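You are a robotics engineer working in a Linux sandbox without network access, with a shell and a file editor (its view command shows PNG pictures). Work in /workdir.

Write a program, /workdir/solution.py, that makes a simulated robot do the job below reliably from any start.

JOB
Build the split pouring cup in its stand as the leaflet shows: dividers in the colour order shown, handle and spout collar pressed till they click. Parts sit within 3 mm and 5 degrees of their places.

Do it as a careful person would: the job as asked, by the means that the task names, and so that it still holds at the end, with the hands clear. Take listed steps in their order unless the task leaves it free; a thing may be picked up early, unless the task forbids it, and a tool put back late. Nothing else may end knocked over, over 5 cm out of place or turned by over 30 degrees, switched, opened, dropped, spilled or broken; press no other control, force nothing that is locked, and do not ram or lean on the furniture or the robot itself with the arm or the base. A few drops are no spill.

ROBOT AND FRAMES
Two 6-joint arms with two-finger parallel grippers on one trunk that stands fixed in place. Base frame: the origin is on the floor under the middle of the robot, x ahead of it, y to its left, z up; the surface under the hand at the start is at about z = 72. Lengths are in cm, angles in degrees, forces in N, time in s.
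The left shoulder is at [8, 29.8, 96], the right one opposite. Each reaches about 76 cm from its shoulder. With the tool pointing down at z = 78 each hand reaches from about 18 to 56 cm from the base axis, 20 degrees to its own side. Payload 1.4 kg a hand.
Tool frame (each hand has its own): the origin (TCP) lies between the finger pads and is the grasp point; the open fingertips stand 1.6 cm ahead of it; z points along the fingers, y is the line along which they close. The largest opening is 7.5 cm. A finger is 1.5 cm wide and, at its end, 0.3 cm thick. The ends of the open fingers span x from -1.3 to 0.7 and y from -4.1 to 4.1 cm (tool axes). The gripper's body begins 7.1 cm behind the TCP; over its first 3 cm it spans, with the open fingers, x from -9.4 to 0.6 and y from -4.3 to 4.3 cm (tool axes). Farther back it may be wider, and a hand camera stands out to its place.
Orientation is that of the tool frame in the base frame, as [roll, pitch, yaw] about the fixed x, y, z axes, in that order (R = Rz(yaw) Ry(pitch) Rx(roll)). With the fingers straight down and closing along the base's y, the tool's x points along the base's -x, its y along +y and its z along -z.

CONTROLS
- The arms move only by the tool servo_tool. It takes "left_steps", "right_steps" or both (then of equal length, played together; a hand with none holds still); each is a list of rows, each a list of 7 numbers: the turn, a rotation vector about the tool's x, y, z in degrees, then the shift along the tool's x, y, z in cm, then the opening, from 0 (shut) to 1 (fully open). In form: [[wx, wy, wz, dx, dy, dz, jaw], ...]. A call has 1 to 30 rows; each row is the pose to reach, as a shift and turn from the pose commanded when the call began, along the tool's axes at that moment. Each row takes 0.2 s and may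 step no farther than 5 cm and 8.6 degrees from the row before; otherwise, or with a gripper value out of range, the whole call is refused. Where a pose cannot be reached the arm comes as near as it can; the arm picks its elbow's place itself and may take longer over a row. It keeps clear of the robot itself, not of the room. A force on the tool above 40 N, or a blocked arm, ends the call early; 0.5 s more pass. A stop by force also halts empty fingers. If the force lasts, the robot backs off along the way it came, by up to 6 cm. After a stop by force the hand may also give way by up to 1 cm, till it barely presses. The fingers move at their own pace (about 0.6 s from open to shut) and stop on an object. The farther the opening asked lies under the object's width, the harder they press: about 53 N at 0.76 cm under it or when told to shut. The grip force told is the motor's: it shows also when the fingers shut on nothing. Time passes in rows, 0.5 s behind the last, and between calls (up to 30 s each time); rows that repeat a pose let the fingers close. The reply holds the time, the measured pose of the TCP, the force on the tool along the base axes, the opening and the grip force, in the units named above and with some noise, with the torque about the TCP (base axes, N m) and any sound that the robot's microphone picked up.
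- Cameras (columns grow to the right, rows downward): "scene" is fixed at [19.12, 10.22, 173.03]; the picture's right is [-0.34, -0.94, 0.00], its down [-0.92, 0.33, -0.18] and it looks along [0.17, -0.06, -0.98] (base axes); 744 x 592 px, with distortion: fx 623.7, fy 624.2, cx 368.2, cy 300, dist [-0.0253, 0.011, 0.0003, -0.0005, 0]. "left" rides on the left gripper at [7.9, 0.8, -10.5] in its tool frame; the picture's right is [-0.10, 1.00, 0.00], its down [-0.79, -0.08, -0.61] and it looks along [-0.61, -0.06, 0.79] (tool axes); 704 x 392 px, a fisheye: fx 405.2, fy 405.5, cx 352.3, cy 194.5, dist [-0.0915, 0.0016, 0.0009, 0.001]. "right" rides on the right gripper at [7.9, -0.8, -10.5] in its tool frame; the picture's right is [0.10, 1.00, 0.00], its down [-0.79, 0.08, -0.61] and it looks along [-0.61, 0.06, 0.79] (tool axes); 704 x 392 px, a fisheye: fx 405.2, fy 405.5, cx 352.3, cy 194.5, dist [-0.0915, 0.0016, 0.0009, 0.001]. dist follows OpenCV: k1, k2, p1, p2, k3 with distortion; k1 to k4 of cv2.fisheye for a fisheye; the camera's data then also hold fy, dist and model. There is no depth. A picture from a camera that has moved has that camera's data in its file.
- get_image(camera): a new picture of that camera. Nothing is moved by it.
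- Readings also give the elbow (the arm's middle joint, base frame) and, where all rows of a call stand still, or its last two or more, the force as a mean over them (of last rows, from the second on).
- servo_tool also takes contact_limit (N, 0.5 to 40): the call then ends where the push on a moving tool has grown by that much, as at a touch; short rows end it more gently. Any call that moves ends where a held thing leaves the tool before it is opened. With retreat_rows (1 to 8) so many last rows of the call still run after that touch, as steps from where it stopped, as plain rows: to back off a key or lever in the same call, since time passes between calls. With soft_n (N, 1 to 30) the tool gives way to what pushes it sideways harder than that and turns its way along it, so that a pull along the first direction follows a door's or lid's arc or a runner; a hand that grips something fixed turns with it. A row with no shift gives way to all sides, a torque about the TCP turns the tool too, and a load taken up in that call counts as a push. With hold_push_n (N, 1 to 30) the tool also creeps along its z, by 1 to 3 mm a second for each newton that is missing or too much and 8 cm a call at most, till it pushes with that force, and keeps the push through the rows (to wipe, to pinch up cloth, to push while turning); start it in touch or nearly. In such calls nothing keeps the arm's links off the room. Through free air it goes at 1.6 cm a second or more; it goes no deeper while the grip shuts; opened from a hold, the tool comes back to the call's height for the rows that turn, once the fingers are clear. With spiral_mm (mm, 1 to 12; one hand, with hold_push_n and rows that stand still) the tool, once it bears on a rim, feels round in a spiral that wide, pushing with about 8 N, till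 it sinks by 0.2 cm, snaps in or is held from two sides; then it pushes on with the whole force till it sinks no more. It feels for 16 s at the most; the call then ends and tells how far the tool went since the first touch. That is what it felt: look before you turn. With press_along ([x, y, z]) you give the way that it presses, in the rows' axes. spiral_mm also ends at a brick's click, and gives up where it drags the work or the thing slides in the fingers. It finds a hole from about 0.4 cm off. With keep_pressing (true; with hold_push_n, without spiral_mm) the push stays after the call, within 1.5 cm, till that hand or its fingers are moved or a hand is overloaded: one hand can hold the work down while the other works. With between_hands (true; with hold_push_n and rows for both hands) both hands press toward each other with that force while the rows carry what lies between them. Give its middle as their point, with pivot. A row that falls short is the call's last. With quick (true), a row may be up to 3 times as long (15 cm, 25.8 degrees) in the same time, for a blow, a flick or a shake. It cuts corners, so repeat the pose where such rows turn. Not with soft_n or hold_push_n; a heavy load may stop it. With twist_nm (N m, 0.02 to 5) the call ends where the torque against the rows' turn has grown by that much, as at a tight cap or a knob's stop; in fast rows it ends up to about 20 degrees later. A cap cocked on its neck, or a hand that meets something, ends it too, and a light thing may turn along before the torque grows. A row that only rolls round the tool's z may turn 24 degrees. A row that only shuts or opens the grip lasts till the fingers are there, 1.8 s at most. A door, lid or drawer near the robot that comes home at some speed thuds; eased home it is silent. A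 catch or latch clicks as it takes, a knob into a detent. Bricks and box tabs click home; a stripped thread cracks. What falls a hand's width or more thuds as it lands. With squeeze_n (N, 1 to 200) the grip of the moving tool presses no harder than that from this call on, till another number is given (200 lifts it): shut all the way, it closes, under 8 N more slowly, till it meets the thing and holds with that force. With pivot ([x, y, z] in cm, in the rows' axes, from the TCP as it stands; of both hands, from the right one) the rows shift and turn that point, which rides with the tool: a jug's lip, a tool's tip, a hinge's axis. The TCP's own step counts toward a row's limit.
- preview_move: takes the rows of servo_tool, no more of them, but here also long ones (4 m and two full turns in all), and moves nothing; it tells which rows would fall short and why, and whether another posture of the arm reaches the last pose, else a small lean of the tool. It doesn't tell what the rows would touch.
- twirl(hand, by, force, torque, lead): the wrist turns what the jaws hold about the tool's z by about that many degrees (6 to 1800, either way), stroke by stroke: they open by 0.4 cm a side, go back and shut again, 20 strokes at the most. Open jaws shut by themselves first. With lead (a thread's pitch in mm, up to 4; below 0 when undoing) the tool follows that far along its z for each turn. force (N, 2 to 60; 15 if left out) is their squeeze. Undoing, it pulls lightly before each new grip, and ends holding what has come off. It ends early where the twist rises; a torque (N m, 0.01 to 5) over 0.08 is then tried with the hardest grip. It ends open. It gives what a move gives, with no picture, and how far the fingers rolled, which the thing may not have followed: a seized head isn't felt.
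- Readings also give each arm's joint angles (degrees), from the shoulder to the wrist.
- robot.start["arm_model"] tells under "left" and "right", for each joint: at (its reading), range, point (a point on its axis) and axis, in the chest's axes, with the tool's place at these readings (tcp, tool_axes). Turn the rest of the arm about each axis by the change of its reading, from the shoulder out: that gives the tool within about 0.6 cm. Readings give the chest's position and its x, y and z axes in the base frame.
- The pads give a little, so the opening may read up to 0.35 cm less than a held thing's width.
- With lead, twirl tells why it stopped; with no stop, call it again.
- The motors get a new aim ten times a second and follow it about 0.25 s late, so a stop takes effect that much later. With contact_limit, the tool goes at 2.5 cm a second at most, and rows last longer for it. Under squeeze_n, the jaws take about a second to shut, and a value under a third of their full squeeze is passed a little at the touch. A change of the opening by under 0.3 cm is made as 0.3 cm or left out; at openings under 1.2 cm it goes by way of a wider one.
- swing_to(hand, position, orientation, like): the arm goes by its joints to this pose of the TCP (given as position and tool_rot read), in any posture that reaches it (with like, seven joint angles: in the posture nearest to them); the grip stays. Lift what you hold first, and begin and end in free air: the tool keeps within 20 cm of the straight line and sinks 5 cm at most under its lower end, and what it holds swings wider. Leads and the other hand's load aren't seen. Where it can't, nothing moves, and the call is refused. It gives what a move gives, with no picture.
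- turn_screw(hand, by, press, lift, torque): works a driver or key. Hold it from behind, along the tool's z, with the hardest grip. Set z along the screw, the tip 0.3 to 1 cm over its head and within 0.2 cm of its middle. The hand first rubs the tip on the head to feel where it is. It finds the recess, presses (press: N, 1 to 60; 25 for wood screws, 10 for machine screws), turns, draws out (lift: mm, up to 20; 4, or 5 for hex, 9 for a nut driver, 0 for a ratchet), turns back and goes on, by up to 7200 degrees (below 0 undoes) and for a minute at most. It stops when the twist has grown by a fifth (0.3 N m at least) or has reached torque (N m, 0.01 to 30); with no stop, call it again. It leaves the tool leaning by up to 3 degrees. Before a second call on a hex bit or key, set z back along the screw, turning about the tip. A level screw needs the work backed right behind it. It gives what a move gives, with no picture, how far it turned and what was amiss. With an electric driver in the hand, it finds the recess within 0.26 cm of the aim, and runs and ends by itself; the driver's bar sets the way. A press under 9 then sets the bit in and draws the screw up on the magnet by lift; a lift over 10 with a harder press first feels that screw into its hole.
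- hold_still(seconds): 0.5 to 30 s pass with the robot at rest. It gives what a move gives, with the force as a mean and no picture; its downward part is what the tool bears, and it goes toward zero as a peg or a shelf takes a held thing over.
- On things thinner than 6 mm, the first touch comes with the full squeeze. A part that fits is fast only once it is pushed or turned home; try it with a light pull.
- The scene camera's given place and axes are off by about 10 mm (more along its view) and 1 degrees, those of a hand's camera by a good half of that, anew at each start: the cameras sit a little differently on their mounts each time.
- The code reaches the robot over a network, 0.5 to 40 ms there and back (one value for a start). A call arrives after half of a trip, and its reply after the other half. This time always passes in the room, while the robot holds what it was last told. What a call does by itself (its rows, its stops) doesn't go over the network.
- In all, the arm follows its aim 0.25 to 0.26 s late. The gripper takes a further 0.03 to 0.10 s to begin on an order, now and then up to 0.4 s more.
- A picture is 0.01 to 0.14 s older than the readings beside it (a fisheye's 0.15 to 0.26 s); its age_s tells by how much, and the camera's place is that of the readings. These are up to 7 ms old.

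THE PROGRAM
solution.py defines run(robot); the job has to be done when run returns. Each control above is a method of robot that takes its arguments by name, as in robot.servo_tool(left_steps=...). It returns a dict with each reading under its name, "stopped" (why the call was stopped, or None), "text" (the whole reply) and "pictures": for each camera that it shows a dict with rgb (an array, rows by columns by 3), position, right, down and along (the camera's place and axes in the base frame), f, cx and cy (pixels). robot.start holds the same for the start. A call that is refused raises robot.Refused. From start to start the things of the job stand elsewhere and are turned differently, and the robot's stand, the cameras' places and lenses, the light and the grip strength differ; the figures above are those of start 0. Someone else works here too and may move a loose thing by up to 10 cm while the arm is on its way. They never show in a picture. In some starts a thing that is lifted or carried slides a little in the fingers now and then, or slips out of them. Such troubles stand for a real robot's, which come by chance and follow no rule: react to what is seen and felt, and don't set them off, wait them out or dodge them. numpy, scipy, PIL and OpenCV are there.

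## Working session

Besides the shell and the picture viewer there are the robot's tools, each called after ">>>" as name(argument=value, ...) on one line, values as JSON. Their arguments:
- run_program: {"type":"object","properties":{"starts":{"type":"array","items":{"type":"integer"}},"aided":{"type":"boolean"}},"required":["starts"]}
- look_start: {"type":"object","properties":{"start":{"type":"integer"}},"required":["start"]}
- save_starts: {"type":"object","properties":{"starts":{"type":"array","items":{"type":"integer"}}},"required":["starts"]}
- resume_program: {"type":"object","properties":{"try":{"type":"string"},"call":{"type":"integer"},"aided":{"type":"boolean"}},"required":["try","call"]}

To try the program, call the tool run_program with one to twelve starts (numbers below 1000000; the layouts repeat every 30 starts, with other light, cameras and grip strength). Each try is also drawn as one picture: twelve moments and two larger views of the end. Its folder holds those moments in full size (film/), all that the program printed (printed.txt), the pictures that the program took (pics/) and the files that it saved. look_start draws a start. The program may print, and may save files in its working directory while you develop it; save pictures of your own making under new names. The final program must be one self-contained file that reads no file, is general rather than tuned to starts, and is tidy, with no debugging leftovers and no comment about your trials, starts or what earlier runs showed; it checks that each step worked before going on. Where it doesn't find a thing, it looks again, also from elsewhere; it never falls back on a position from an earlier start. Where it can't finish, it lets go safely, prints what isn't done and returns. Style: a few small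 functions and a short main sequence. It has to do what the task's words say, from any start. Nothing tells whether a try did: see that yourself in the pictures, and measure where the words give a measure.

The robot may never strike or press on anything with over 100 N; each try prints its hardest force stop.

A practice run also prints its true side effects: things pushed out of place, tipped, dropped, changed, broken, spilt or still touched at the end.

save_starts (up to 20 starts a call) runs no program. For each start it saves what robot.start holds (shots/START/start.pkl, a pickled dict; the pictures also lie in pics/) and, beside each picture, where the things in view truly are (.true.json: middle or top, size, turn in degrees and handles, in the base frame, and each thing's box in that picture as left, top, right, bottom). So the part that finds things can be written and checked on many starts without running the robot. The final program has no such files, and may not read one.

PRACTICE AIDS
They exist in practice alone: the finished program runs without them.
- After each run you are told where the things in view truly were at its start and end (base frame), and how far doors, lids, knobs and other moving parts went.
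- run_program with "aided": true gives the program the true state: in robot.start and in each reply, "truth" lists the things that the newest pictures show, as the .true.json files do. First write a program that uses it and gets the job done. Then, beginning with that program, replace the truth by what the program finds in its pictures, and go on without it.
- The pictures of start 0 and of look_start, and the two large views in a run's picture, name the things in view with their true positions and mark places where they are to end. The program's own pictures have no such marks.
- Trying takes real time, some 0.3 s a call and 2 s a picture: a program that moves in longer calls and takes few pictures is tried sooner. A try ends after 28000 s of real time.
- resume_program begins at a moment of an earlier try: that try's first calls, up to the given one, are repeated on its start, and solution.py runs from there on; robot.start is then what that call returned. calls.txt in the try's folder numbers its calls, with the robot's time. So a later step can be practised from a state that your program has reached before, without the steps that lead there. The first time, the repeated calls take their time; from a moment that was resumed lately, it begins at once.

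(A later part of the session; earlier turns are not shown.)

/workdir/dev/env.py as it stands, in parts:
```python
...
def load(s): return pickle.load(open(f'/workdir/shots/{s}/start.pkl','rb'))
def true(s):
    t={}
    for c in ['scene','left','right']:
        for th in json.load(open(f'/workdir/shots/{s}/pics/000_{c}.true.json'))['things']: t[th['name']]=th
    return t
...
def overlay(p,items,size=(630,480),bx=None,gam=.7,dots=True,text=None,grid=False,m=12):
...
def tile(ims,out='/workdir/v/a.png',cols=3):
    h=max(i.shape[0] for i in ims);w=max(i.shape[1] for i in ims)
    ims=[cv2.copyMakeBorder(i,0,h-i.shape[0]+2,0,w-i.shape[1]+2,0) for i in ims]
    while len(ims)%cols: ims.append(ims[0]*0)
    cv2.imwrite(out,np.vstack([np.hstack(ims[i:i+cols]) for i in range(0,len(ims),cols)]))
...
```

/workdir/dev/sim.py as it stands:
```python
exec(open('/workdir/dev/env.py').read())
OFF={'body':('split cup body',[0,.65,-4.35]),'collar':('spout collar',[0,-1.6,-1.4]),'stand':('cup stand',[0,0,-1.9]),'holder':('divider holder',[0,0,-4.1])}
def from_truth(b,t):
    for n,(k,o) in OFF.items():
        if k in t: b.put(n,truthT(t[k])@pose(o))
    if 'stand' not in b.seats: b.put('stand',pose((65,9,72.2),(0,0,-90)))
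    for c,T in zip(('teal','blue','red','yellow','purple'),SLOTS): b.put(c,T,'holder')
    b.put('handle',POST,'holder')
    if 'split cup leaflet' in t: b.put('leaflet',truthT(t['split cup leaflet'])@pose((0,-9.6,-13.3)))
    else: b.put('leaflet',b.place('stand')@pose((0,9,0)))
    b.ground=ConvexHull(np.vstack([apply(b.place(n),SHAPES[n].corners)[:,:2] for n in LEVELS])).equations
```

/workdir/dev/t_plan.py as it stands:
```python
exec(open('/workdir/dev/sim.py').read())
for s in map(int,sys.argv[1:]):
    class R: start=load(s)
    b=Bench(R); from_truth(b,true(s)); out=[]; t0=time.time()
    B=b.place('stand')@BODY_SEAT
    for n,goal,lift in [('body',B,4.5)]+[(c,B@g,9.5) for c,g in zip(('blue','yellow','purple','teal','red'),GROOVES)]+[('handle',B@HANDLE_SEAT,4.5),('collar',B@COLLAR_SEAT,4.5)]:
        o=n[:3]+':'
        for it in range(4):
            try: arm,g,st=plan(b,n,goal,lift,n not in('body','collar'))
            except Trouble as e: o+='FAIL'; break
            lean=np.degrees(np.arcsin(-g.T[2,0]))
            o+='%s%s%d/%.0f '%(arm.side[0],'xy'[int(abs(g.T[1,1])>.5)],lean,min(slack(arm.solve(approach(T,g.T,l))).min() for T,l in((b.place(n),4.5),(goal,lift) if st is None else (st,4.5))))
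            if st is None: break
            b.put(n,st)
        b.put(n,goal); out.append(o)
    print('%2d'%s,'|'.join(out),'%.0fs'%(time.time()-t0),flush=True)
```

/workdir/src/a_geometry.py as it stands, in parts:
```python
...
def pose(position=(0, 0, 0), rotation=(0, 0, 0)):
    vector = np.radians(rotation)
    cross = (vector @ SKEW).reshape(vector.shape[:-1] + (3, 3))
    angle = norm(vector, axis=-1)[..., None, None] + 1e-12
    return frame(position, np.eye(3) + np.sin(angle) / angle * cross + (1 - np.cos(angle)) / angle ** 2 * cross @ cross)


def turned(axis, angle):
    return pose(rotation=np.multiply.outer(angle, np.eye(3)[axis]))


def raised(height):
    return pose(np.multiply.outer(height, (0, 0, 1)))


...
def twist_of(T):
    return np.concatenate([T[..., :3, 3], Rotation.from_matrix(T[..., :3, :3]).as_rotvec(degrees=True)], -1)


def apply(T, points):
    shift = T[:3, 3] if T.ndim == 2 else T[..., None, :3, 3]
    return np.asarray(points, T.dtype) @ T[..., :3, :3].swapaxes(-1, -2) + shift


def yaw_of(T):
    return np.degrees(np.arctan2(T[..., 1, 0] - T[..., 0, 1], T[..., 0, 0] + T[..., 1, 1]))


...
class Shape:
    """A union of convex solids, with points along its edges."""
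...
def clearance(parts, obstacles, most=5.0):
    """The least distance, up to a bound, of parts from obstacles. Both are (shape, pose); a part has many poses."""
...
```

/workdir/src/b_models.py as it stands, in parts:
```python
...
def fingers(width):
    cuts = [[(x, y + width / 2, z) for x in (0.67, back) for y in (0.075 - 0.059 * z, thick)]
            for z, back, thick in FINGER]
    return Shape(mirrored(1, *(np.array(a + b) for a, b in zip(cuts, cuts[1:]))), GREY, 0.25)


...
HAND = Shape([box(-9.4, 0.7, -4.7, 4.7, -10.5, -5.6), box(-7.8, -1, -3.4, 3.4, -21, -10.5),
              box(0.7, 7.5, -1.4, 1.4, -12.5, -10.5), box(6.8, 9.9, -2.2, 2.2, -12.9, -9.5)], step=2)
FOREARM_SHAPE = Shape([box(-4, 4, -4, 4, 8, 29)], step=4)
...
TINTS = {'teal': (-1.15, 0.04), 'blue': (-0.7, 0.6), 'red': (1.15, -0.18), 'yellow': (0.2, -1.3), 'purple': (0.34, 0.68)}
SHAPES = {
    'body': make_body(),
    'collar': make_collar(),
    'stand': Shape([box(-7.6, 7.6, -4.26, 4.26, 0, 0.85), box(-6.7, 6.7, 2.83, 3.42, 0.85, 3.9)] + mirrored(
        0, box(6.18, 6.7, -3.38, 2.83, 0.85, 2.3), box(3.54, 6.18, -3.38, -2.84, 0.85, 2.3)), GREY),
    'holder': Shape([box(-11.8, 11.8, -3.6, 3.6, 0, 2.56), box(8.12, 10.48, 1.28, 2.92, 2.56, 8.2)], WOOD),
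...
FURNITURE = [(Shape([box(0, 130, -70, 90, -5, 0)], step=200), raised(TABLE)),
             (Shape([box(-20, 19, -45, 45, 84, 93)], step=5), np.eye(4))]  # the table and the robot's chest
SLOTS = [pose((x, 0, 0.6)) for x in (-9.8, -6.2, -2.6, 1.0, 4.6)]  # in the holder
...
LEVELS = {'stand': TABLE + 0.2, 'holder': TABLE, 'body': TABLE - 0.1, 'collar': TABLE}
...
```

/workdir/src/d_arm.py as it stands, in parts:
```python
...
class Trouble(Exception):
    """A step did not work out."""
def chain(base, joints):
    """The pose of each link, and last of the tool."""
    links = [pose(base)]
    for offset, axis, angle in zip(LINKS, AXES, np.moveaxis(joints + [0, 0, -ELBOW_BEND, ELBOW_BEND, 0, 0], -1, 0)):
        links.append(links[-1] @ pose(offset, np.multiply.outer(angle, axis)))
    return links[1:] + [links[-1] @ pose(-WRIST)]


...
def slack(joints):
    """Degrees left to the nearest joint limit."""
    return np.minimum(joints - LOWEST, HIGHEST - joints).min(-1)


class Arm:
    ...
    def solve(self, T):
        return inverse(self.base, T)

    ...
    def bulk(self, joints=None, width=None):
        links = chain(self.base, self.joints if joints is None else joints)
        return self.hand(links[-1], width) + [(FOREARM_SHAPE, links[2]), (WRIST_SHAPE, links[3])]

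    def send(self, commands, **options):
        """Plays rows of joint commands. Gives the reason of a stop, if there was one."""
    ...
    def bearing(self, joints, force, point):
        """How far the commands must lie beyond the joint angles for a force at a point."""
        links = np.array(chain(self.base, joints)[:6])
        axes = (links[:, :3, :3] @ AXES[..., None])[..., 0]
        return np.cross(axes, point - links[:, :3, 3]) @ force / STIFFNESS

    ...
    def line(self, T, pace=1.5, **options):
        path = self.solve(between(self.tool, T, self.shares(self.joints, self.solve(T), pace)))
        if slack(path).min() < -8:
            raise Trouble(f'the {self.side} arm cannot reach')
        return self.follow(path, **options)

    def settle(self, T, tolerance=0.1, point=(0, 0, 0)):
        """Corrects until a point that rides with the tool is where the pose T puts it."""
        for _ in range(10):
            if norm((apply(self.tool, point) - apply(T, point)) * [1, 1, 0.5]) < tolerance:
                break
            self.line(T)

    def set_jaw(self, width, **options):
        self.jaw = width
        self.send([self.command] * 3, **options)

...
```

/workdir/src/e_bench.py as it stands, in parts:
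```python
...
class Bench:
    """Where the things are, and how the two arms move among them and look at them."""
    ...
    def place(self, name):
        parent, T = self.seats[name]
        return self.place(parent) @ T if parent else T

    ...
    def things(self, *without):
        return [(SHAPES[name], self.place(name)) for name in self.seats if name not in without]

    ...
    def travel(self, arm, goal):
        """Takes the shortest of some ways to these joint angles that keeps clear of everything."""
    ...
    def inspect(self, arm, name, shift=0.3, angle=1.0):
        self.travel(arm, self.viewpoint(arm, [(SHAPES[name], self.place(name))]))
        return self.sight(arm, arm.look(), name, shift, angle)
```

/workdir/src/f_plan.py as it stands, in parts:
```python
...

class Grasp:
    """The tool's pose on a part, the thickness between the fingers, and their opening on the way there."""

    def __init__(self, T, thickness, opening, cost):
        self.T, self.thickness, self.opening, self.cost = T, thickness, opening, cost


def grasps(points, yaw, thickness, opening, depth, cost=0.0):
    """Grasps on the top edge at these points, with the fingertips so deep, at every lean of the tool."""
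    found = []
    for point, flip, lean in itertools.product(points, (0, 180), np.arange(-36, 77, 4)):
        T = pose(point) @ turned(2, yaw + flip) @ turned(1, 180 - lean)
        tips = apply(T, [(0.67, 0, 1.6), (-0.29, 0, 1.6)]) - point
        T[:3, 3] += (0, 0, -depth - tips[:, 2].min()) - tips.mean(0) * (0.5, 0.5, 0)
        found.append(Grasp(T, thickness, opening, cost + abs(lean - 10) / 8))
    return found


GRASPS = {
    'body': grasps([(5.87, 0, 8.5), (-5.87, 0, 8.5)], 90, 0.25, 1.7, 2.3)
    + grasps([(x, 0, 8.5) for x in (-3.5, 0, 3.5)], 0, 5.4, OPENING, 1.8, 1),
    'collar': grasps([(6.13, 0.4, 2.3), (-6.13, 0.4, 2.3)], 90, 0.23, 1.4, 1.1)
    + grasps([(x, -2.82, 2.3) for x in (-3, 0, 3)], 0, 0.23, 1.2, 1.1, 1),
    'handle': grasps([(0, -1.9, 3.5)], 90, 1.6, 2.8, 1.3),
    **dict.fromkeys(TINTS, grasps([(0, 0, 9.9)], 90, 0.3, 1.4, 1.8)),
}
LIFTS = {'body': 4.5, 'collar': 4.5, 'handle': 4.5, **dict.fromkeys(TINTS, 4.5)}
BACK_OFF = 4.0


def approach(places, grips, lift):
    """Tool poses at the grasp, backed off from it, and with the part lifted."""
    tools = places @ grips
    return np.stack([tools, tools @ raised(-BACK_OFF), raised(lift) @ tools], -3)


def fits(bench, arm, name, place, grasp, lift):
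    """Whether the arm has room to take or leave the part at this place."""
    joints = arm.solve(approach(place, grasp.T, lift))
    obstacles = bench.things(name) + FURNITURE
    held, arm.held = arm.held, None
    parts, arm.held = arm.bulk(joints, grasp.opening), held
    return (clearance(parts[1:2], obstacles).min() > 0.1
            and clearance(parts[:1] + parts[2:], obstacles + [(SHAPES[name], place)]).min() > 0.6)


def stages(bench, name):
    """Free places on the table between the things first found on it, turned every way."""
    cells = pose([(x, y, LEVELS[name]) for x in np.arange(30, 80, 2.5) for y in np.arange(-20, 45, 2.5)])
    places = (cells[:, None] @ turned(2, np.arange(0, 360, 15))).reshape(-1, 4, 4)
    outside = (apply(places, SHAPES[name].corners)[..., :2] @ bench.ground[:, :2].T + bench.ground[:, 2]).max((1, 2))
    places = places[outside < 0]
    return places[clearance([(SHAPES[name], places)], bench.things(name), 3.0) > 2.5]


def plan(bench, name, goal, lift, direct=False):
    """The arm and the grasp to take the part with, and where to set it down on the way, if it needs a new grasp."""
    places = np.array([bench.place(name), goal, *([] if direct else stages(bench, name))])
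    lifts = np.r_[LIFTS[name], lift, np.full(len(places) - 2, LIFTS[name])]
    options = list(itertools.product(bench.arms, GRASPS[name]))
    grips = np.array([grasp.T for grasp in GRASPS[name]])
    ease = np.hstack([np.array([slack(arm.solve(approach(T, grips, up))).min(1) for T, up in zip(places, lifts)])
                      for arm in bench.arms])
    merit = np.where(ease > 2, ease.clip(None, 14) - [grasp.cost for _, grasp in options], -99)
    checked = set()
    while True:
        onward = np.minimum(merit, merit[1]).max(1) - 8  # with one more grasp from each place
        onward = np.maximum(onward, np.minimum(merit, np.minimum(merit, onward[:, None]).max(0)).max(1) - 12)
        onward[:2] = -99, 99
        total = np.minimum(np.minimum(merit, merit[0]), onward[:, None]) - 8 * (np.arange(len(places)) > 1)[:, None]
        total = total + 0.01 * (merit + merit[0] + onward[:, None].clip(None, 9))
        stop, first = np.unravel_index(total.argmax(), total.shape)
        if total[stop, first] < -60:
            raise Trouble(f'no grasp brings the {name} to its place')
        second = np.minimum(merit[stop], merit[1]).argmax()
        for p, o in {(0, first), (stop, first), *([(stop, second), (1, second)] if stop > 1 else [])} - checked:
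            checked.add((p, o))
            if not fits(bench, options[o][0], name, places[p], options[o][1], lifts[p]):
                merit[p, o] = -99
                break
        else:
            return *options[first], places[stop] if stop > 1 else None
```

```bash
cd /workdir; cat > dev/t_plan2.py <<'E'
exec(open('/workdir/dev/sim.py').read())
for s in map(int,sys.argv[2:]):
    class R: start=load(s)
    b=Bench(R); from_truth(b,true(s)); n=sys.argv[1]; P=b.place(n); out=[]
    grips=np.array([g.T for g in GRASPS[n]])
    for arm in b.arms:
        q=arm.solve(approach(P,grips,4.5)); sl=slack(q); order=np.argsort(-sl.min(1)); ok=[k for k in order if sl[k].min()>2]; good=[k for k in ok if fits(b,arm,n,P,GRASPS[n][k],4.5)]
        k=(good or ok or order)[0]; g=GRASPS[n][k]
        d=P[:2,3]-arm.base[:2]
        out.append('%s d%.0f rel%4.0f ok%2d/%2d %s%d '%(arm.side[0],norm(d),(yaw_of(P)-np.degrees(np.arctan2(d[1],d[0]))+180)%360-180,len(good),len(ok),'xy'[int(abs(g.T[1,1])>.5)],np.degrees(np.arcsin(-g.T[2,0])))+str(q[k,0].round().astype(int))+str(sl[k].round().astype(int)))
    print(s,*out,len(stages(b,n))//24)
E
python3 dev/t_plan2.py body 2 4 6 9 11 15 17 20 21 22 23 27 28 29 24
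```

```text
2 l d65 rel-124 ok 6/14 x51 [-10  59  72   3 -27 -23][38 37 38] r d79 rel-172 ok 0/ 0 y75 [ 34  90  28 -14  11   3][-2 31  3] 0
4 l d65 rel  73 ok 9/17 x59 [-12  58  81 -18 -13  -8][47 48 50] r d81 rel  26 ok 0/ 0 y75 [ 30 104  -2   5  32   9][-32 -17 -31] 0
6 l d70 rel-117 ok 3/ 7 x59 [-11  70  56  -3 -24 -15][26 39 25] r d83 rel-163 ok 0/ 0 y75 [ 28 106  -6   5  22   6][-36 -19 -34] 0
9 l d72 rel-110 ok 0/ 6 x71 [-21  72  63 -26 -18  -6][33 36 35] r d76 rel-157 ok 0/ 2 y75 [ 20  82  44 -20  29   8][14 34 17] 0
11 l d75 rel -38 ok 0/ 0 y75 [-12  97  12   2 -48 -16][-18  15 -17] r d75 rel -85 ok 0/ 1 x75 [ 29  87  36 -19   0   0][ 6 32 10] 3
15 l d62 rel  64 ok13/20 x47 [-13  53  81   1 -18 -17][47 46 47] r d77 rel  14 ok 0/ 3 y75 [ 33  81  48 -24  18   5][18 36 20] 1
17 l d73 rel-129 ok 0/ 3 x75 [ -4  79  51 -21 -42 -13][21 20 23] r d87 rel-172 ok 0/ 0 y75 [ 31 113 -21  12  10   3][-51 -32 -50] 0
20 l d66 rel  42 ok15/27 x51 [ -7  64  60  18 -38 -38][27 25 27] r d80 rel  -5 ok 0/ 0 y75 [38 97 13 -6 -7 -2][-17  28  -5] 0
21 l d65 rel 149 ok25/30 y51 [-18  60  68   8 -30 -27][35 33 35] r d66 rel  94 ok 9/17 x59 [ 34  61  75 -16  -1  -1][44 49 45] 1
22 l d67 rel  41 ok14/23 x55 [-15  67  55  17 -42 -38][23 21 23] r d72 rel -10 ok 8/11 y67 [ 33  68  68 -23 -12  -5][37 41 38] 0
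23 l d74 rel -37 ok 0/ 0 y75 [  8  89  29  -7 -46 -15][-1 16  3] r d93 rel -77 ok 0/ 0 x75 [ 39 134 -66  36  11   3][-96 -74 -94] 1
27 l d67 rel 129 ok 4/14 x51 [-22  64  60  12  32  29][30 32 27] r d74 rel  79 ok 0/ 4 x75 [ 28  78  55 -29  -8  -2][25 31 28] 0
28 l d68 rel  64 ok 4/11 x59 [-23  63  70 -10 -23 -14][40 41 39] r d70 rel  12 ok 9/17 y63 [ 24  63  73 -19  14   7][42 46 42] 0
29 l d65 rel 101 ok 7/18 x59 [-12  59  80 -18   7   4][46 48 49] r d76 rel  52 ok 0/ 0 x75 [ 39  97  13  -1 -42 -13][-17  21  -6] 1
24 l d70 rel -18 ok 8/15 y63 [ -4  65  70 -16 -21 -11][40 43 39] r d85 rel -62 ok 0/ 0 x75 [ 33 114 -22  14  29   8][-52 -36 -51] 6
```

```bash
cd /workdir; python3 - <<'E'
exec(open('/workdir/dev/sim.py').read())
# chest edge and hand geometry check against the scene camera
ims=[]
for s in (0,26,8,10):
    st=load(s); d=st['pictures']['scene']; im=np.ascontiguousarray(d['rgb'][...,::-1]); im=(255*(im/255.)**.6).astype(np.uint8)
    R=np.array([d['right'],d['down'],d['along']]); K=np.array([[d['f'],0,d['cx']],[0,d['fy'],d['cy']],[0,0,1]])
    def draw(P,col):
        P=(P-d['position'])@R.T; uv=cv2.projectPoints(P[P[:,2]>1],np.zeros(3),np.zeros(3),K,np.array(d['dist']))[0][:,0]
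        for u in uv:
            if abs(u).max()<3000: cv2.circle(im,(int(u[0]),int(u[1])),1,col,-1)
    class Rb: start=st
    for side in ('left','right'):
        a=Arm(Rb,side)
        for sh,T in a.bulk():
            if sh is not fingers(7.5): draw(apply(T,Shape(sh.solids,step=.7).points),(0,255,0))
    draw(Shape(FURNITURE[1][0].solids,step=1).points,(0,0,255))
    ims.append(im)
tile(ims,cols=2)
E
```

```text
(no output)
```

View /workdir/v/a.png

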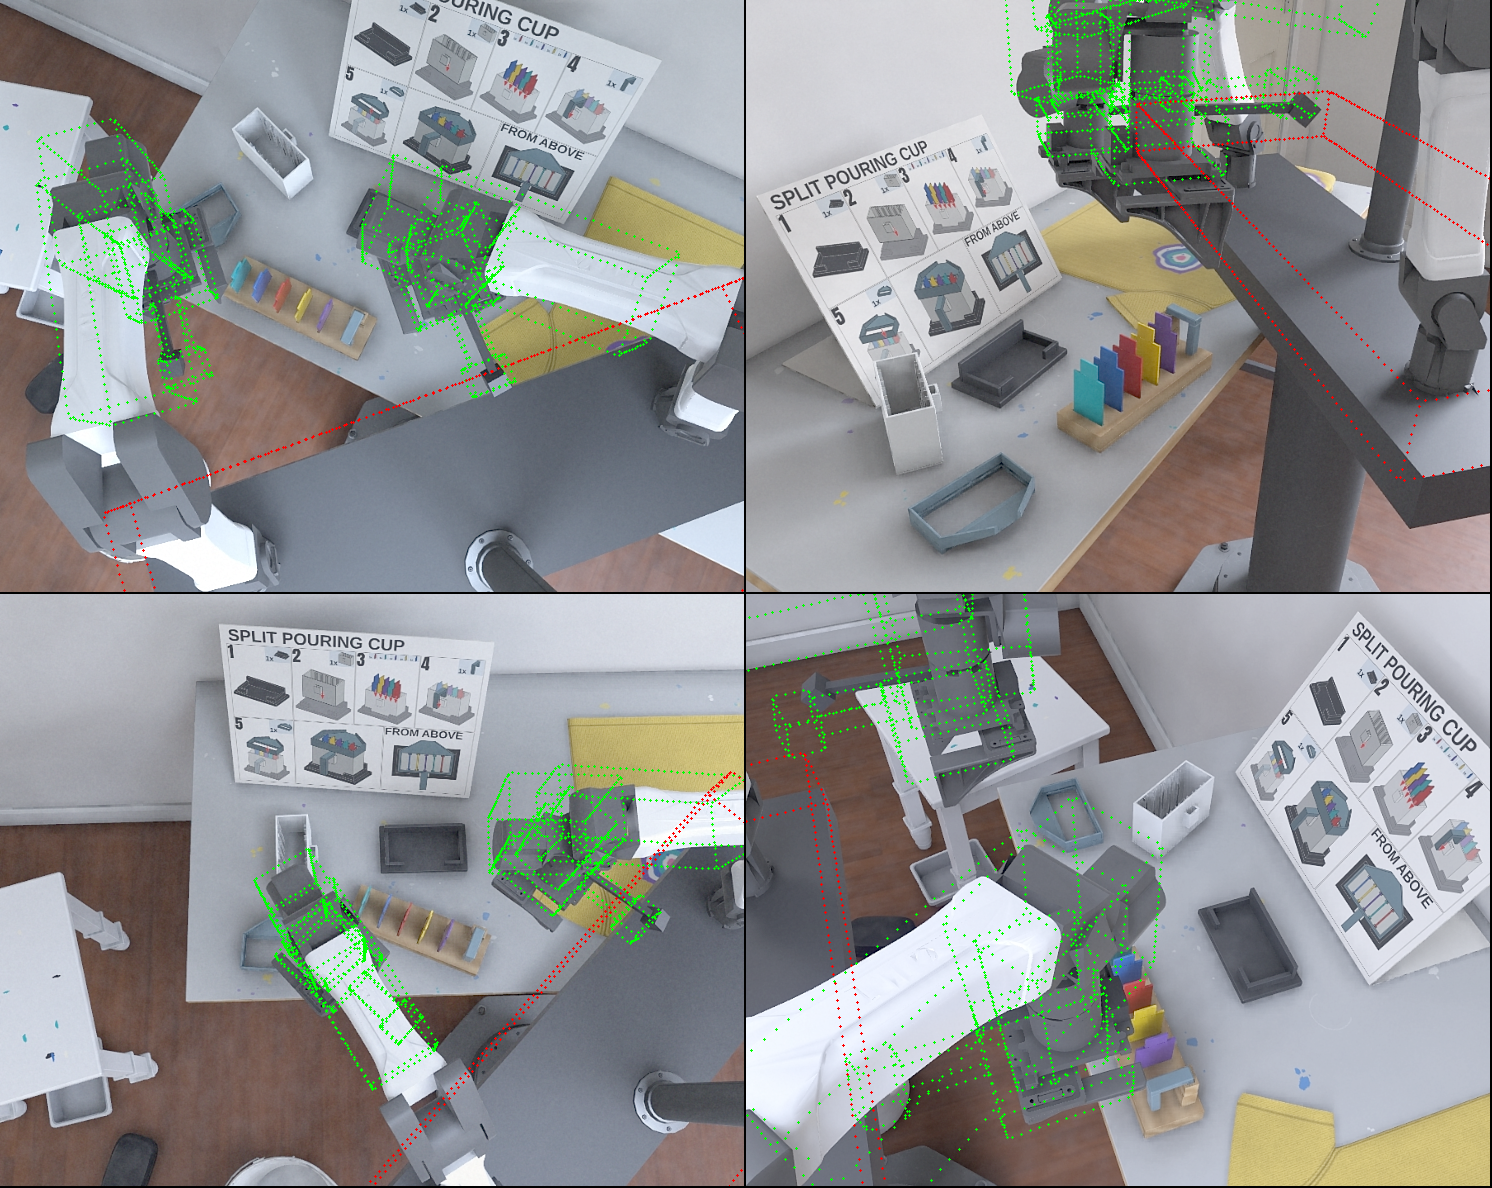

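```bash
cd /workdir; python3 - <<'E'
exec(open('/workdir/dev/sim.py').read())
def ray(s,uv):
    d=load(s)['pictures']['scene']; R=np.array([d['right'],d['down'],d['along']]); K=np.array([[d['f'],0,d['cx']],[0,d['fy'],d['cy']],[0,0,1]])
    n=cv2.undistortPoints(np.array([[uv]],float),K,np.array(d['dist']))[0,0]; return np.array(d['position']),np.r_[n,1]@R
for s,uv in [(0,(210,492)),(0,(620,335)),(8,(432,571)),(8,(735,215)),(26,(466,258)),(26,(664,478)),(26,(664,525)),(10,(78,192)),(10,(126,350))]:
    o,v=ray(s,uv); print(s,uv,*[(o+v*(z-o[2])/v[2]).round(1) for z in (85,87,89.3)])
E
```

```text
0 (210, 492) [16.8 34.  85. ] [16.9 33.4 87. ] [16.9 32.8 89.3]
0 (620, 335) [ 17.5 -27.4  85. ] [ 17.6 -26.6  87. ] [ 17.6 -25.6  89.3]
8 (432, 571) [14.1 29.7 85. ] [14.3 29.7 87. ] [14.5 29.6 89.3]
8 (735, 215) [ 14.1 -45.3  85. ] [ 14.3 -44.   87. ] [ 14.6 -42.6  89.3]
26 (466, 258) [21.  2. 85.] [22.5  5.6 87. ] [24.2  9.8 89.3]
26 (664, 478) [18.6 45.7 85. ] [20.2 47.4 87. ] [22.  49.4 89.3]
26 (664, 525) [21.6 50.5 85. ] [23.1 52.  87. ] [24.7 53.8 89.3]
10 (78, 192) [19.1 47.2 85. ] [19.5 44.9 87. ] [20.  42.3 89.3]
10 (126, 350) [21.8 19.  85. ] [22.1 17.5 87. ] [22.5 15.7 89.3]
```

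```bash
cd /workdir; python3 - <<'E'
exec(open('/workdir/dev/sim.py').read())
ims=[]
for s in (3,7,13,14,19,21,22,25,27):
    st=load(s); d=st['pictures']['scene']; im=np.ascontiguousarray(d['rgb'][...,::-1]); im=(255*(im/255.)**.6).astype(np.uint8)
    R=np.array([d['right'],d['down'],d['along']]); K=np.array([[d['f'],0,d['cx']],[0,d['fy'],d['cy']],[0,0,1]])
    P=Shape([box(-17,16,-45,45,82,88)],step=1).points
    P=(P-d['position'])@R.T; uv=cv2.projectPoints(P[P[:,2]>1],np.zeros(3),np.zeros(3),K,np.array(d['dist']))[0][:,0]
    for u in uv:
        if abs(u).max()<3000: cv2.circle(im,(int(u[0]),int(u[1])),2,(0,0,255),-1)
    ims.append(cv2.resize(im,None,fx=.6,fy=.6,interpolation=cv2.INTER_AREA))
tile(ims,cols=3)
E
```

```text
(no output)
```

View /workdir/v/a.png

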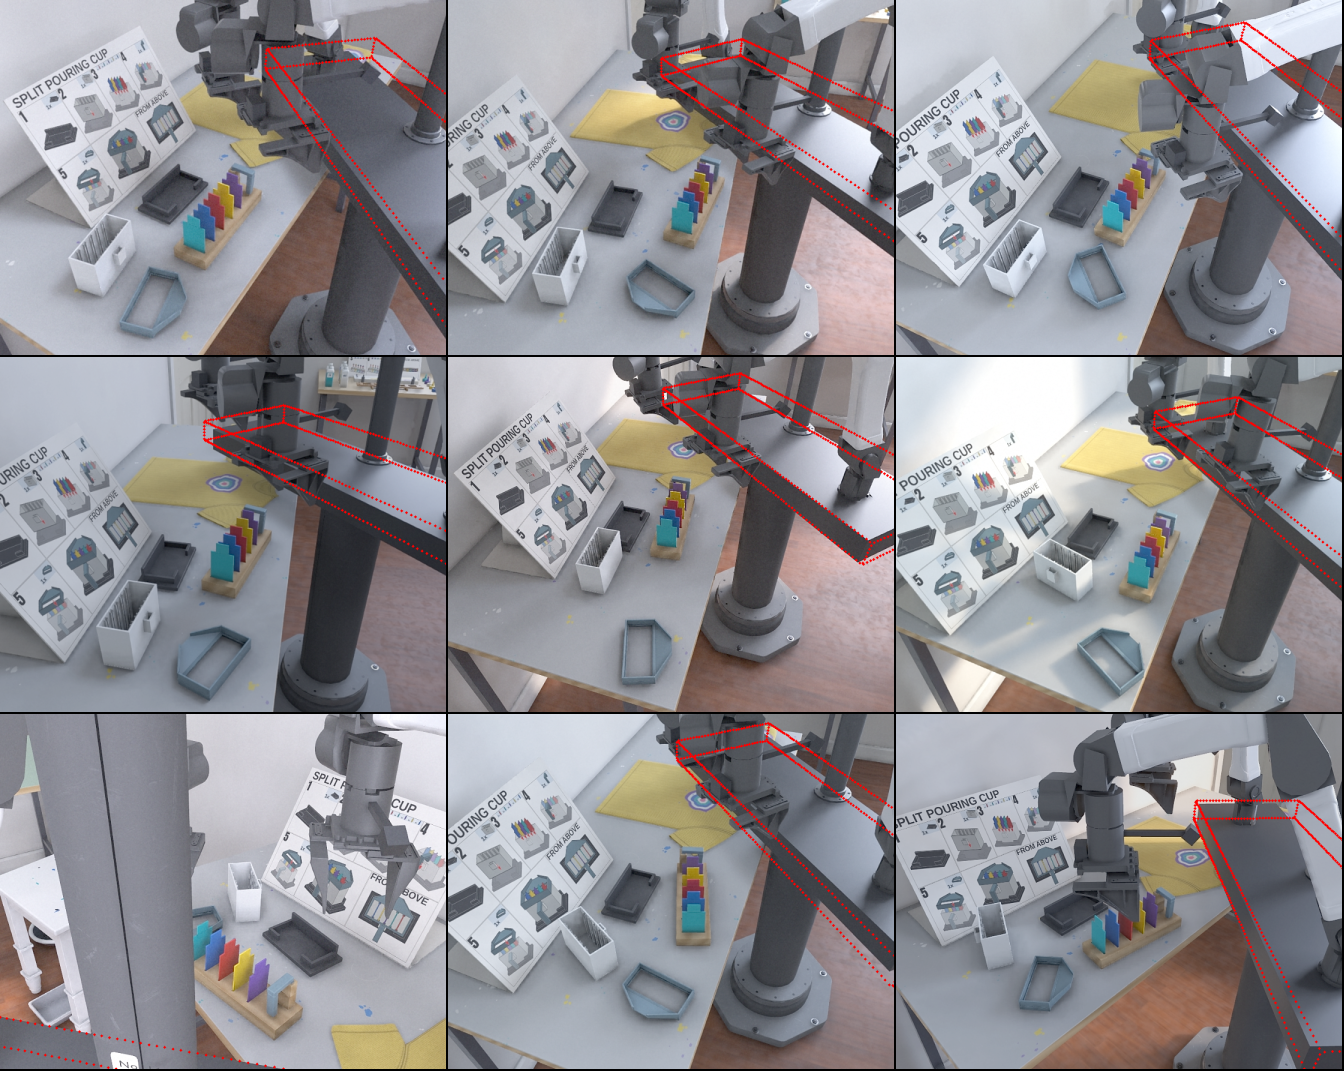

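```bash
cd /workdir; python3 - <<'E'
s=open('/workdir/src/b_models.py').read()
s=s.replace("box(-20, 19, -45, 45, 84, 93)","box(-17, 16.5, -45, 45, 81.5, 88.5)")
s=s.replace("box(0.7, 7.5, -1.4, 1.4, -12.5, -10.5), box(6.8, 9.9, -2.2, 2.2, -12.9, -9.5)]","box(0.7, 7.5, -1.3, 1.3, -12.2, -10.3), box(6.8, 9.8, -2, 2, -12.6, -9.5)]")
open('/workdir/src/b_models.py','w').write(s)
s=open('/workdir/src/f_plan.py').read()
a=s.index('class Grasp'); b=s.index('LIFTS =')
s=s[:a]+'''class Grasp:
    """A grasp on a top edge: the tool's pose on the part, and its pose before the closing fingers swing the part in line."""

    def __init__(self, point, yaw, lean, depth, thickness, opening, swing=0, cost=0):
        T = turned(2, yaw) @ turned(1, 180 - lean)
        tips = apply(T, [(0.67, 0, 1.6), (-0.29, 0, 1.6)])
        T[:3, 3] = (0, 0, -depth - tips[:, 2].min()) - tips.mean(0) * (0.5, 0.5, 0)
        self.T, self.take = pose(point) @ T, pose(point, (0, 0, swing)) @ T
        self.thickness, self.opening = thickness, min(opening + abs(swing) / 20, OPENING)
        self.cost = cost + abs(lean - 10) / 8 + abs(swing) / 3


def grasps(points, yaw, depth, thickness, opening, swings=(0,), cost=0, leans=range(-36, 77, 4)):
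    return [Grasp(point, yaw + flip, lean, depth, thickness, opening, swing, cost)
            for point, flip, lean, swing in itertools.product(points, (0, 180), leans, swings)]


STEEP = range(40, 77, 5)
GRASPS = {
    'body': grasps([(x, 0, 8.5) for x in (-5.87, 5.87)], 90, 2.3, 0.25, 1.7)
    + grasps([(x, y, 8.5) for x in (-5.87, 5.87) for y in (-0.8, 0.8)], 90, 1.3, 0.25, 1.6, (0, -15, 15), 2, STEEP)
    + grasps([(x, 0, 8.5) for x in (-3, 0, 3)], 0, 1.8, 5.4, OPENING, cost=1)
    + grasps([(x, 0, 8.5) for x in (-3.5, 3.5)], 0, 1.3, 5.4, OPENING, (-15, 15), 2, STEEP),
    'collar': grasps([(x, 0.4, 2.3) for x in (-6.13, 6.13)], 90, 1.1, 0.23, 1.4)
    + grasps([(x, -2.82, 2.3) for x in (-3, 0, 3)], 0, 1.1, 0.23, 1.2, cost=1),
    'handle': grasps([(0, -1.9, 3.5)], 90, 1.3, 1.6, 2.8),
    **dict.fromkeys(TINTS, grasps([(0, 0, 9.9)], 90, 1.8, 0.3, 1.4)),
}
'''+s[b:]
s=s.replace('def fits(bench, arm, name, place, grasp, lift):','def fits(bench, arm, name, place, grip, opening, lift):').replace('approach(place, grasp.T, lift)','approach(place, grip, lift)').replace('arm.bulk(joints, grasp.opening)','arm.bulk(joints, opening)')
s=s.replace("clearance(parts[1:2], obstacles).min() > 0.1","clearance(parts[1:2], obstacles + [(SHAPES[name], place)]).min() > 0.1")
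s=s.replace("""    cells = pose([(x, y, LEVELS[name]) for x in np.arange(30, 80, 2.5) for y in np.arange(-20, 45, 2.5)])
""","""    cells = pose([(x, y, LEVELS[name]) for x in np.arange(30, 80, 2.5) for y in np.arange(-20, 45, 2.5)])
""")
a=s.index('    outside ='); b=s.index('def plan')
s=s[:a]+'''    corners = apply(inv(bench.place('stand')) @ places, SHAPES[name].corners)[..., :2]
    places = places[((corners > bench.ground[0]) & (corners < bench.ground[1])).all((1, 2))]
    return places[clearance([(SHAPES[name], places)], bench.things(name), 3.0) > 2]


'''+s[b:]
s=s.replace("""    grips = np.array([grasp.T for grasp in GRASPS[name]])
    ease = np.hstack([np.array([slack(arm.solve(approach(T, grips, up))).min(1) for T, up in zip(places, lifts)])
                      for arm in bench.arms])
""","""    grips = [np.array([grasp.take for grasp in GRASPS[name]])] + [np.array([grasp.T for grasp in GRASPS[name]])] * len(places)
    ease = np.hstack([[slack(arm.solve(approach(*stop))).min(1) for stop in zip(places, grips, lifts)] for arm in bench.arms])
""")
s=s.replace("""            if not fits(bench, options[o][0], name, places[p], options[o][1], lifts[p]):""","""            arm, grasp = options[o]
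            if not fits(bench, arm, name, places[p], grasp.T if p else grasp.take, grasp.opening, lifts[p]):""")
open('/workdir/src/f_plan.py','w').write(s)
s=open('/workdir/dev/sim.py').read()
s=s[:s.index('    b.ground')]+"""    P=np.vstack([apply(inv(b.place('stand'))@b.place(n),SHAPES[n].corners)[:,:2] for n in LEVELS]); b.ground=P.min(0),P.max(0)
"""
open('/workdir/dev/sim.py','w').write(s)
s=open('/workdir/dev/t_plan.py').read()
s=s.replace("o+='%s%s%d/%.0f '%(arm.side[0],","o+='%s%s%s%d/%.0f '%('' if np.allclose(g.T,g.take) else '*',arm.side[0],").replace("approach(T,g.T,l))).min() for T,l in((b.place(n),4.5),(goal,lift) if st is None else (st,4.5))","approach(T,G,l))).min() for T,G,l in((b.place(n),g.take,4.5),(goal,g.T,lift) if st is None else (st,g.T,4.5))")
open('/workdir/dev/t_plan.py','w').write(s)
E
export OMP_NUM_THREADS=1; python3 dev/t_plan.py $(seq 0 14) > /tmp/a.txt 2>&1 & python3 dev/t_plan.py $(seq 15 29) > /tmp/b.txt 2>&1; wait; cat /tmp/a.txt /tmp/b.txt
```

```text
 0 bod:ly35/13 lx19/21 |blu:lx23/16 |yel:lx23/17 |pur:lx23/18 |tea:lx23/18 |red:lx23/18 |han:lx11/20 |col:lx11/19 lx19/18  2s
 1 bod:ly31/14 lx27/14 |blu:lx31/24 |yel:lx27/16 |pur:lx27/20 |tea:lx27/23 |red:lx23/14 |han:lx11/15 |col:lx19/14  2s
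 2 bod:*lx39/18 |blu:lx35/22 |yel:lx31/16 |pur:lx31/20 |tea:lx31/26 |red:lx27/18 |han:lx15/19 |col:lx35/24  1s
 3 bod:lx35/17 |blu:lx35/22 |yel:lx35/24 |pur:lx35/25 |tea:lx35/25 |red:lx35/26 |han:lx15/14 |col:lx11/18 lx31/15  1s
 4 bod:lx54/24 *ly64/14 *lx39/21 |blu:lx39/17 |yel:lx39/22 |pur:lx39/25 |tea:lx35/16 |red:lx35/19 |han:lx19/14 |col:lx15/13 lx31/18  3s
 5 bod:lx39/16 |blu:lx43/17 |yel:lx43/17 |pur:lx43/17 |tea:lx43/17 |red:lx43/15 |han:rx7/17 |col:lx43/23  1s
 6 bod:lx59/19 lx49/17 |blu:lx43/15 |yel:lx43/21 |pur:lx39/14 |tea:lx39/19 |red:lx39/23 |han:lx23/15 |col:lx31/17 ly47/14 lx35/23  1s
 7 bod:lx49/13 |blu:lx35/15 |yel:lx35/18 |pur:lx35/17 |tea:lx35/22 |red:lx35/22 |han:lx19/22 |col:lx31/22  1s
 8 bod:lx39/11 lx27/15 |blu:lx35/22 |yel:lx35/24 |pur:lx35/25 |tea:lx35/25 |red:lx35/26 |han:lx15/14 |col:lx31/16  1s
 9 bod:lx64/14 lx64/14 lx64/14 lx64/14 |blu:lx43/4 |yel:lx47/22 |pur:lx47/22 |tea:lx43/14 |red:lx43/16 |han:lx31/25 |col:lx31/16 ly39/20 lx43/24  3s
10 bod:ly23/18 lx39/24 |blu:lx43/17 |yel:lx47/24 |pur:lx47/19 |tea:lx51/19 |red:lx51/18 |han:lx31/18 |col:lx7/19 lx39/15  4s
11 bod:*ly69/12 rx44/14 |blu:lx63/10 |yel:FAIL|pur:FAIL|tea:lx59/15 |red:lx59/14 |han:lx43/20 |col:FAIL 3s
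12 bod:ly39/23 lx35/16 |blu:lx43/20 |yel:lx43/15 |pur:lx47/22 |tea:lx47/11 |red:lx47/9 |han:lx31/22 |col:lx39/21  3s
13 bod:*ry64/14 |blu:lx35/15 |yel:lx35/18 |pur:lx35/21 |tea:lx35/22 |red:lx35/24 |han:lx19/22 |col:lx31/22  1s
14 bod:*ry59/13 |blu:lx35/15 |yel:lx35/18 |pur:lx35/21 |tea:lx35/22 |red:lx35/24 |han:lx19/22 |col:lx31/22  1s
15 bod:*ly49/16 lx23/19 |blu:lx27/23 |yel:lx27/24 |pur:lx23/16 |tea:lx23/17 |red:lx23/18 |han:lx11/19 |col:lx19/19  1s
16 bod:ly47/17 lx19/23 |blu:lx31/24 |yel:lx27/16 |pur:lx27/20 |tea:lx27/23 |red:lx23/14 |han:lx11/15 |col:lx23/7 lx27/16  2s
17 bod:FAIL|blu:lx43/16 |yel:lx43/14 |pur:lx39/14 |tea:lx39/19 |red:lx39/23 |han:lx23/16 |col:lx15/16 lx35/24  2s
18 bod:*lx39/11 |blu:lx35/15 |yel:lx35/18 |pur:lx35/21 |tea:lx35/22 |red:lx35/24 |han:lx19/22 |col:lx31/22  1s
19 bod:lx27/8 lx27/21 |blu:lx31/24 |yel:lx27/16 |pur:lx27/20 |tea:lx27/23 |red:lx23/14 |han:lx11/15 |col:lx19/13 lx27/16  4s
20 bod:ly55/20 *lx59/22 ry63/16 |blu:lx39/17 |yel:lx39/22 |pur:lx39/25 |tea:lx35/16 |red:lx35/19 |han:lx19/14 |col:lx7/15 lx31/17  2s
21 bod:ly43/17 lx39/19 |blu:lx47/24 |yel:lx43/15 |pur:lx43/16 |tea:lx43/17 |red:lx43/17 |han:rx23/15 |col:lx15/10 lx43/16  3s
22 bod:FAIL|blu:lx47/16 |yel:lx47/17 |pur:lx47/19 |tea:lx43/14 |red:lx43/16 |han:lx31/25 |col:ly23/18 lx43/24  1s
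23 bod:*ly64/8 lx39/16 |blu:lx35/15 |yel:lx31/15 |pur:lx31/15 |tea:lx31/24 |red:lx27/18 |han:lx15/19 |col:ly47/14  2s
24 bod:ly51/13 lx35/16 |blu:lx39/18 |yel:lx39/17 |pur:lx39/14 |tea:lx35/17 |red:lx35/19 |han:lx19/14 |col:lx7/16 lx31/19  3s
25 bod:lx27/16 |blu:lx27/23 |yel:lx27/24 |pur:lx23/16 |tea:lx23/17 |red:lx23/18 |han:lx11/19 |col:lx19/19  1s
26 bod:lx27/16 |blu:lx27/23 |yel:lx27/19 |pur:lx23/16 |tea:lx23/17 |red:lx23/18 |han:lx11/19 |col:ly7/14 lx19/19  2s
27 bod:*ly54/16 lx35/14 |blu:lx35/15 |yel:lx35/18 |pur:lx35/21 |tea:lx35/22 |red:lx35/24 |han:lx19/22 |col:lx11/9 lx31/22  2s
28 bod:FAIL|blu:lx47/19 |yel:FAIL|pur:lx43/12 |tea:FAIL|red:lx43/16 |han:lx31/25 |col:ly31/17 lx47/22  1s
29 bod:lx49/14 ly47/13 lx31/14 |blu:lx35/15 |yel:lx35/18 |pur:lx35/21 |tea:lx35/22 |red:lx35/24 |han:lx19/22 |col:lx31/22  1s
```

```bash
cd /workdir; python3 - <<'E'
s=open('/workdir/src/f_plan.py').read()
a=s.index('def fits'); b=s.index('def stages')
s=s[:a]+'''def room(bench, arm, name, place, grips, opening, lift):
    """For each grip, by how much the arm has room to take or leave the part at this place."""
    links = chain(arm.base, arm.solve(approach(place, grips, lift)).reshape(-1, 6))
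    obstacles = bench.things(name) + FURNITURE + [(SHAPES[name], place)]
    parts = [(HAND, links[-1]), (FOREARM_SHAPE, links[2]), (WRIST_SHAPE, links[3])]
    spare = np.minimum(clearance([(fingers(opening), links[-1])], obstacles, 1.0) - 0.1, clearance(parts, obstacles, 2.0) - 0.6)
    return spare.reshape(-1, 3).min(1)


'''+s[b:]
s=s[:s.index('def plan')]+'''def plan(bench, name, goal, lift, direct=False):
    """The arm and the grasp to take the part with, and where to set it down on the way if it needs another grasp."""
    places = np.array([bench.place(name), goal, *([] if direct else stages(bench, name))])
    lifts = np.r_[LIFTS[name], lift, np.full(len(places) - 2, LIFTS[name])]
    choice = GRASPS[name]
    grips = [np.array([g.take for g in choice])] + [np.array([g.T for g in choice])] * len(places)
    openings = np.array([g.opening for g in choice])
    ease = np.array([[slack(arm.solve(approach(*stop))).min(1) for arm in bench.arms] for stop in zip(places, grips, lifts)])
    costs = np.where(ease > 2, (14 - ease).clip(0) / 2 + [g.cost / 2 + 5 for g in choice], np.inf)
    flat, checked = costs.reshape(len(places), -1), set()
    while True:
        togo = [np.where(np.arange(len(places)) == 1, 0, np.inf)]  # with at most 0, 1, 2, 3 more grasps
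        for _ in range(3):
            togo.append(np.minimum(togo[-1], (flat + (flat + togo[-1][:, None])[1:].min(0)).min(1)))
        if togo[-1][0] == np.inf:
            raise Trouble(f'no grasp brings the {name} to its place')
        route = [(0, None)]
        while route[-1][0] != 1:
            total = (flat[route[-1][0]] + flat + togo[-1 - len(route)][:, None])[1:]
            stop, option = np.unravel_index(total.argmin(), total.shape)
            route.append((stop + 1, option))
        unchecked = {stop for stop, _ in route} - checked
        if not unchecked:
            stop, option = route[1]
            return bench.arms[option // len(choice)], choice[option % len(choice)], places[stop] if stop > 1 else None
        checked |= unchecked
        for stop, side, opening in itertools.product(unchecked, (0, 1), set(openings)):
            some = np.flatnonzero((costs[stop, side] < np.inf) & (openings == opening))
            if len(some):
                spare = room(bench, bench.arms[side], name, places[stop], grips[stop][some], opening, lifts[stop])
                costs[stop, side, some] += np.where(spare > 0, 6 * (0.4 - spare).clip(0), np.inf)
'''
s=s.replace("((corners > bench.ground[0]) & (corners < bench.ground[1]))","((corners > bench.ground[0] - 2.5) & (corners < bench.ground[1] + 1))")
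open('/workdir/src/f_plan.py','w').write(s)
E
cat > dev/t_plan3.py <<'E'
exec(open('/workdir/dev/sim.py').read())
class R: start=load(int(sys.argv[1]))
b=Bench(R); from_truth(b,true(int(sys.argv[1]))); B=b.place('stand')@BODY_SEAT; b.put('body',B); b.put('blue',B@GROOVES[0])
n=sys.argv[2]; arm=b.arms[0]
if n=='collar':
    for c,g in zip(('blue','yellow','purple','teal','red'),GROOVES): b.put(c,B@g)
    b.put('handle',B@HANDLE_SEAT)
for nm,P,l in (('pick',b.place(n),4.5),('goal',B@GROOVES[1],9.5) if n!='collar' else ('goal',B@COLLAR_SEAT,4.5)):
  for g in GRASPS[n]:
    q=arm.solve(approach(P,g.T,l))
    if slack(q).min()>-5 and -g.T[2,0]>.6:
        L=chain(arm.base,q); o=[]
        for pn,part in (('f',(fingers(g.opening),L[-1])),('H',(HAND,L[-1]))):
            for on,ob in [(k,(SHAPES[k],b.place(k))) for k in b.seats if k!=n]+[('table',FURNITURE[0]),('chest',FURNITURE[1]),('self',(SHAPES[n],P))]:
                c=clearance([part],[ob]).min()
                if c<(.3 if pn=='f' else 1): o.append('%s-%s %.2f'%(pn,on,c))
        print(nm,'%.0f'%np.degrees(np.arcsin(-g.T[2,0])),slack(q).round(),*o)
E
python3 dev/t_plan3.py 11 yellow; python3 dev/t_plan3.py 28 yellow;  python3 dev/t_plan3.py 11 collar
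export OMP_NUM_THREADS=1; timeout 250 python3 dev/t_plan.py 4 9 11 17  > /tmp/a.txt 2>&1 & timeout 250 python3 dev/t_plan.py 20 22 28 29 > /tmp/b.txt 2>&1; wait; cat /tmp/a.txt /tmp/b.txt
```

```text
pick 40 [44. 39. 48.]
pick 44 [39. 34. 43.]
pick 48 [35. 28. 38.]
pick 52 [30. 23. 33.]
pick 56 [27. 19. 29.]
pick 60 [23. 15. 25.]
pick 64 [20. 11. 21.]
pick 68 [15.  8. 18.]
pick 72 [ 6.  3. 15.]
goal 60 [24. 41. 13.] f-blue 0.25 H-teal -0.03
goal 64 [31. 47. 23.] f-blue 0.25 H-teal -0.18
goal 68 [36. 46. 31.] f-blue 0.25 H-teal -0.18
goal 72 [40. 38. 37.] f-blue 0.26 H-teal -0.18
goal 76 [36. 29. 42.] f-blue 0.26 H-teal -0.18
pick 40 [48. 43. 52.]
pick 44 [43. 37. 46.]
pick 48 [38. 31. 41.]
pick 52 [34. 26. 36.]
pick 56 [30. 22. 32.]
pick 60 [26. 18. 28.]
pick 64 [23. 14. 24.]
pick 68 [16. 11. 21.]
pick 72 [ 8.  5. 17.]
goal 44 [27. 38.  9.] f-blue 0.27 H-red 0.56
goal 48 [35. 46. 22.] f-blue 0.26 H-red 0.04
goal 52 [42. 53. 32.] f-blue 0.26 H-red -0.40
goal 56 [48. 55. 40.] f-blue 0.26 H-red -0.40
goal 60 [52. 52. 47.] f-blue 0.25 H-red -0.40
goal 64 [47. 43. 52.] f-blue 0.25 H-red -0.40
goal 68 [39. 35. 54.] f-blue 0.25 H-red -0.30
goal 72 [31. 26. 46.] f-blue 0.26 H-red -0.28
goal 76 [23. 18. 38.] f-blue 0.26 H-holder 0.69 H-red -0.28
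pick 60 [-3. 29.  1.] H-table -1.16
pick 64 [ 9. 33. 13.] H-table -2.14
pick 68 [16. 33. 20.] f-self 0.17 H-table -2.41 H-self 0.83
pick 72 [20. 32. 25.] f-self -0.01 H-table -2.42 H-self 0.57
pick 76 [20. 26. 28.] f-self -0.17 H-table -2.47 H-self 0.43
pick 60 [-2. 29.  3.] f-self 0.29 H-table -1.16
pick 64 [10. 34. 14.] f-self 0.30 H-table -2.14
pick 68 [16. 33. 21.] f-self 0.17 H-table -2.41 H-self 0.83
pick 72 [21. 32. 25.] f-self 0.02 H-table -2.42 H-self 0.57
pick 76 [20. 25. 28.] f-self -0.17 H-table -2.47 H-self 0.43
goal 60 [10. 32.  5.] f-self 0.30
goal 64 [20. 38. 17.]
goal 68 [26. 44. 25.]
goal 72 [31. 42. 31.] f-self 0.09
goal 76 [35. 34. 35.] f-self -0.16
goal 52 [14. 32.  7.] f-self 0.29
goal 56 [24. 40. 20.] f-self 0.29
goal 60 [31. 47. 29.] f-self 0.30
goal 64 [37. 52. 36.] f-self 0.28
goal 68 [42. 43. 41.] f-body 0.29 f-self 0.29
goal 72 [41. 34. 46.] f-body 0.29 f-self 0.09
goal 76 [33. 26. 39.] f-body 0.29 f-self -0.16
 4 bod:lx39/5 ly7/14 lx31/24 |blu:lx39/17 |yel:lx39/22 |pur:lx39/25 |tea:lx35/16 |red:lx35/19 |han:lx19/14 |col:lx15/16 lx31/18  5s
 9 bod:lx64/20 ry55/20 |blu:lx43/4 |yel:lx47/22 |pur:lx47/22 |tea:lx43/14 |red:lx43/16 |han:lx27/12 |col:lx31/13 lx7/14 lx43/22  4s
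11 bod:*ly69/12 rx43/14 |blu:lx63/10 |yel:FAIL|pur:FAIL|tea:lx59/15 |red:lx59/14 |han:lx51/29 |col:FAIL 5s
17 bod:*lx64/16 lx39/12 |blu:lx43/16 |yel:lx43/14 |pur:lx39/14 |tea:lx39/19 |red:lx39/23 |han:lx23/16 |col:lx15/16 lx35/24  6s
20 bod:ly51/12 lx54/14 lx31/20 |blu:lx39/17 |yel:lx39/22 |pur:lx39/25 |tea:lx35/16 |red:lx35/19 |han:lx19/14 |col:lx7/15 lx31/18  4s
22 bod:FAIL|blu:lx47/16 |yel:lx47/17 |pur:lx47/19 |tea:lx43/14 |red:lx43/16 |han:lx27/12 |col:lx7/14 lx43/21  2s
28 bod:FAIL|blu:lx47/19 |yel:FAIL|pur:lx43/12 |tea:FAIL|red:lx43/16 |han:lx27/12 |col:ly31/23 lx47/22  2s
29 bod:lx49/9 ly31/15 lx31/20 |blu:lx35/15 |yel:lx35/18 |pur:lx35/21 |tea:lx35/22 |red:lx35/24 |han:lx19/22 |col:lx31/22  4s
```

```bash
cd /workdir; cat > solution.py <<'E'
exec(open('/workdir/dev/sim.py').read())
def run(robot):
    b=Bench(robot); from_truth(b,{**true(25),**{t['name']:t for t in robot.start['truth']}})
    L,R=b.arms; log=[]
    orig=Arm.note
    def note(self,r): orig(self,r); self.reply=r
    Arm.note=note
    b.travel(R,REST)
    for n in ('stand','holder','body','collar'):
        t0=b.place(n); f=b.inspect(L,n,.7,2)
        print(n,f and (round(f.support),round(f.score,2)),twist_of(inv(t0)@b.place(n)),L.offsets)
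        if f: cv2.imwrite(n+'.png',overlay(L.picture,[(SHAPES[n],inv(L.mount)@b.tracks[n][-1][2])]))
    L.set_jaw(0)
    T=b.place('stand')@pose((-8,-9,0))@turned(2,90)@turned(1,180-20); T[2,3]=72+1.75
    T=b.place('stand')@pose((0,-1,.85+1.75))@turned(2,90)@turned(1,180-20)
    b.travel(L,L.solve(raised(5)@T)); L.line(raised(1)@T); L.settle(raised(1)@T)
    L.line(raised(-.5)@T,free=False); q=L.joints; tip=apply(L.tool,(.67,0,1.6)); print('touch',twist_of(inv(T)@L.tool))
    def rec(tag):
        log.append((L.command.copy(),L.reading.copy(),L.reply['left_contact_force'],L.reply['left_ft_torque']))
        print(tag,L.command-L.reading,L.joints-q,np.round(log[-1][2],1),np.round(log[-1][3],2),apply(L.tool,(.67,0,1.6))-tip)
    rec(0)
    for F in ([0,0,-2],[0,0,-4],[0,0,-7],[0,0,-10],[0,0,-14],[2,0,-14],[0,2,-14],[-2,0,-14],[0,-2,-14],[0,0,-7],[0,0,-2]):
        c=q-L.offsets+L.sag+L.bearing(q,np.array(F,float),tip)
        if L.send(list(np.linspace(L.command,c,5)[1:])+[c]*2): print('stopped'); break
        rec(F)
    L.line(raised(5)@T,free=False)
    pickle.dump(log,open('log.pkl','wb'))
E
```

```text
(no output)
```

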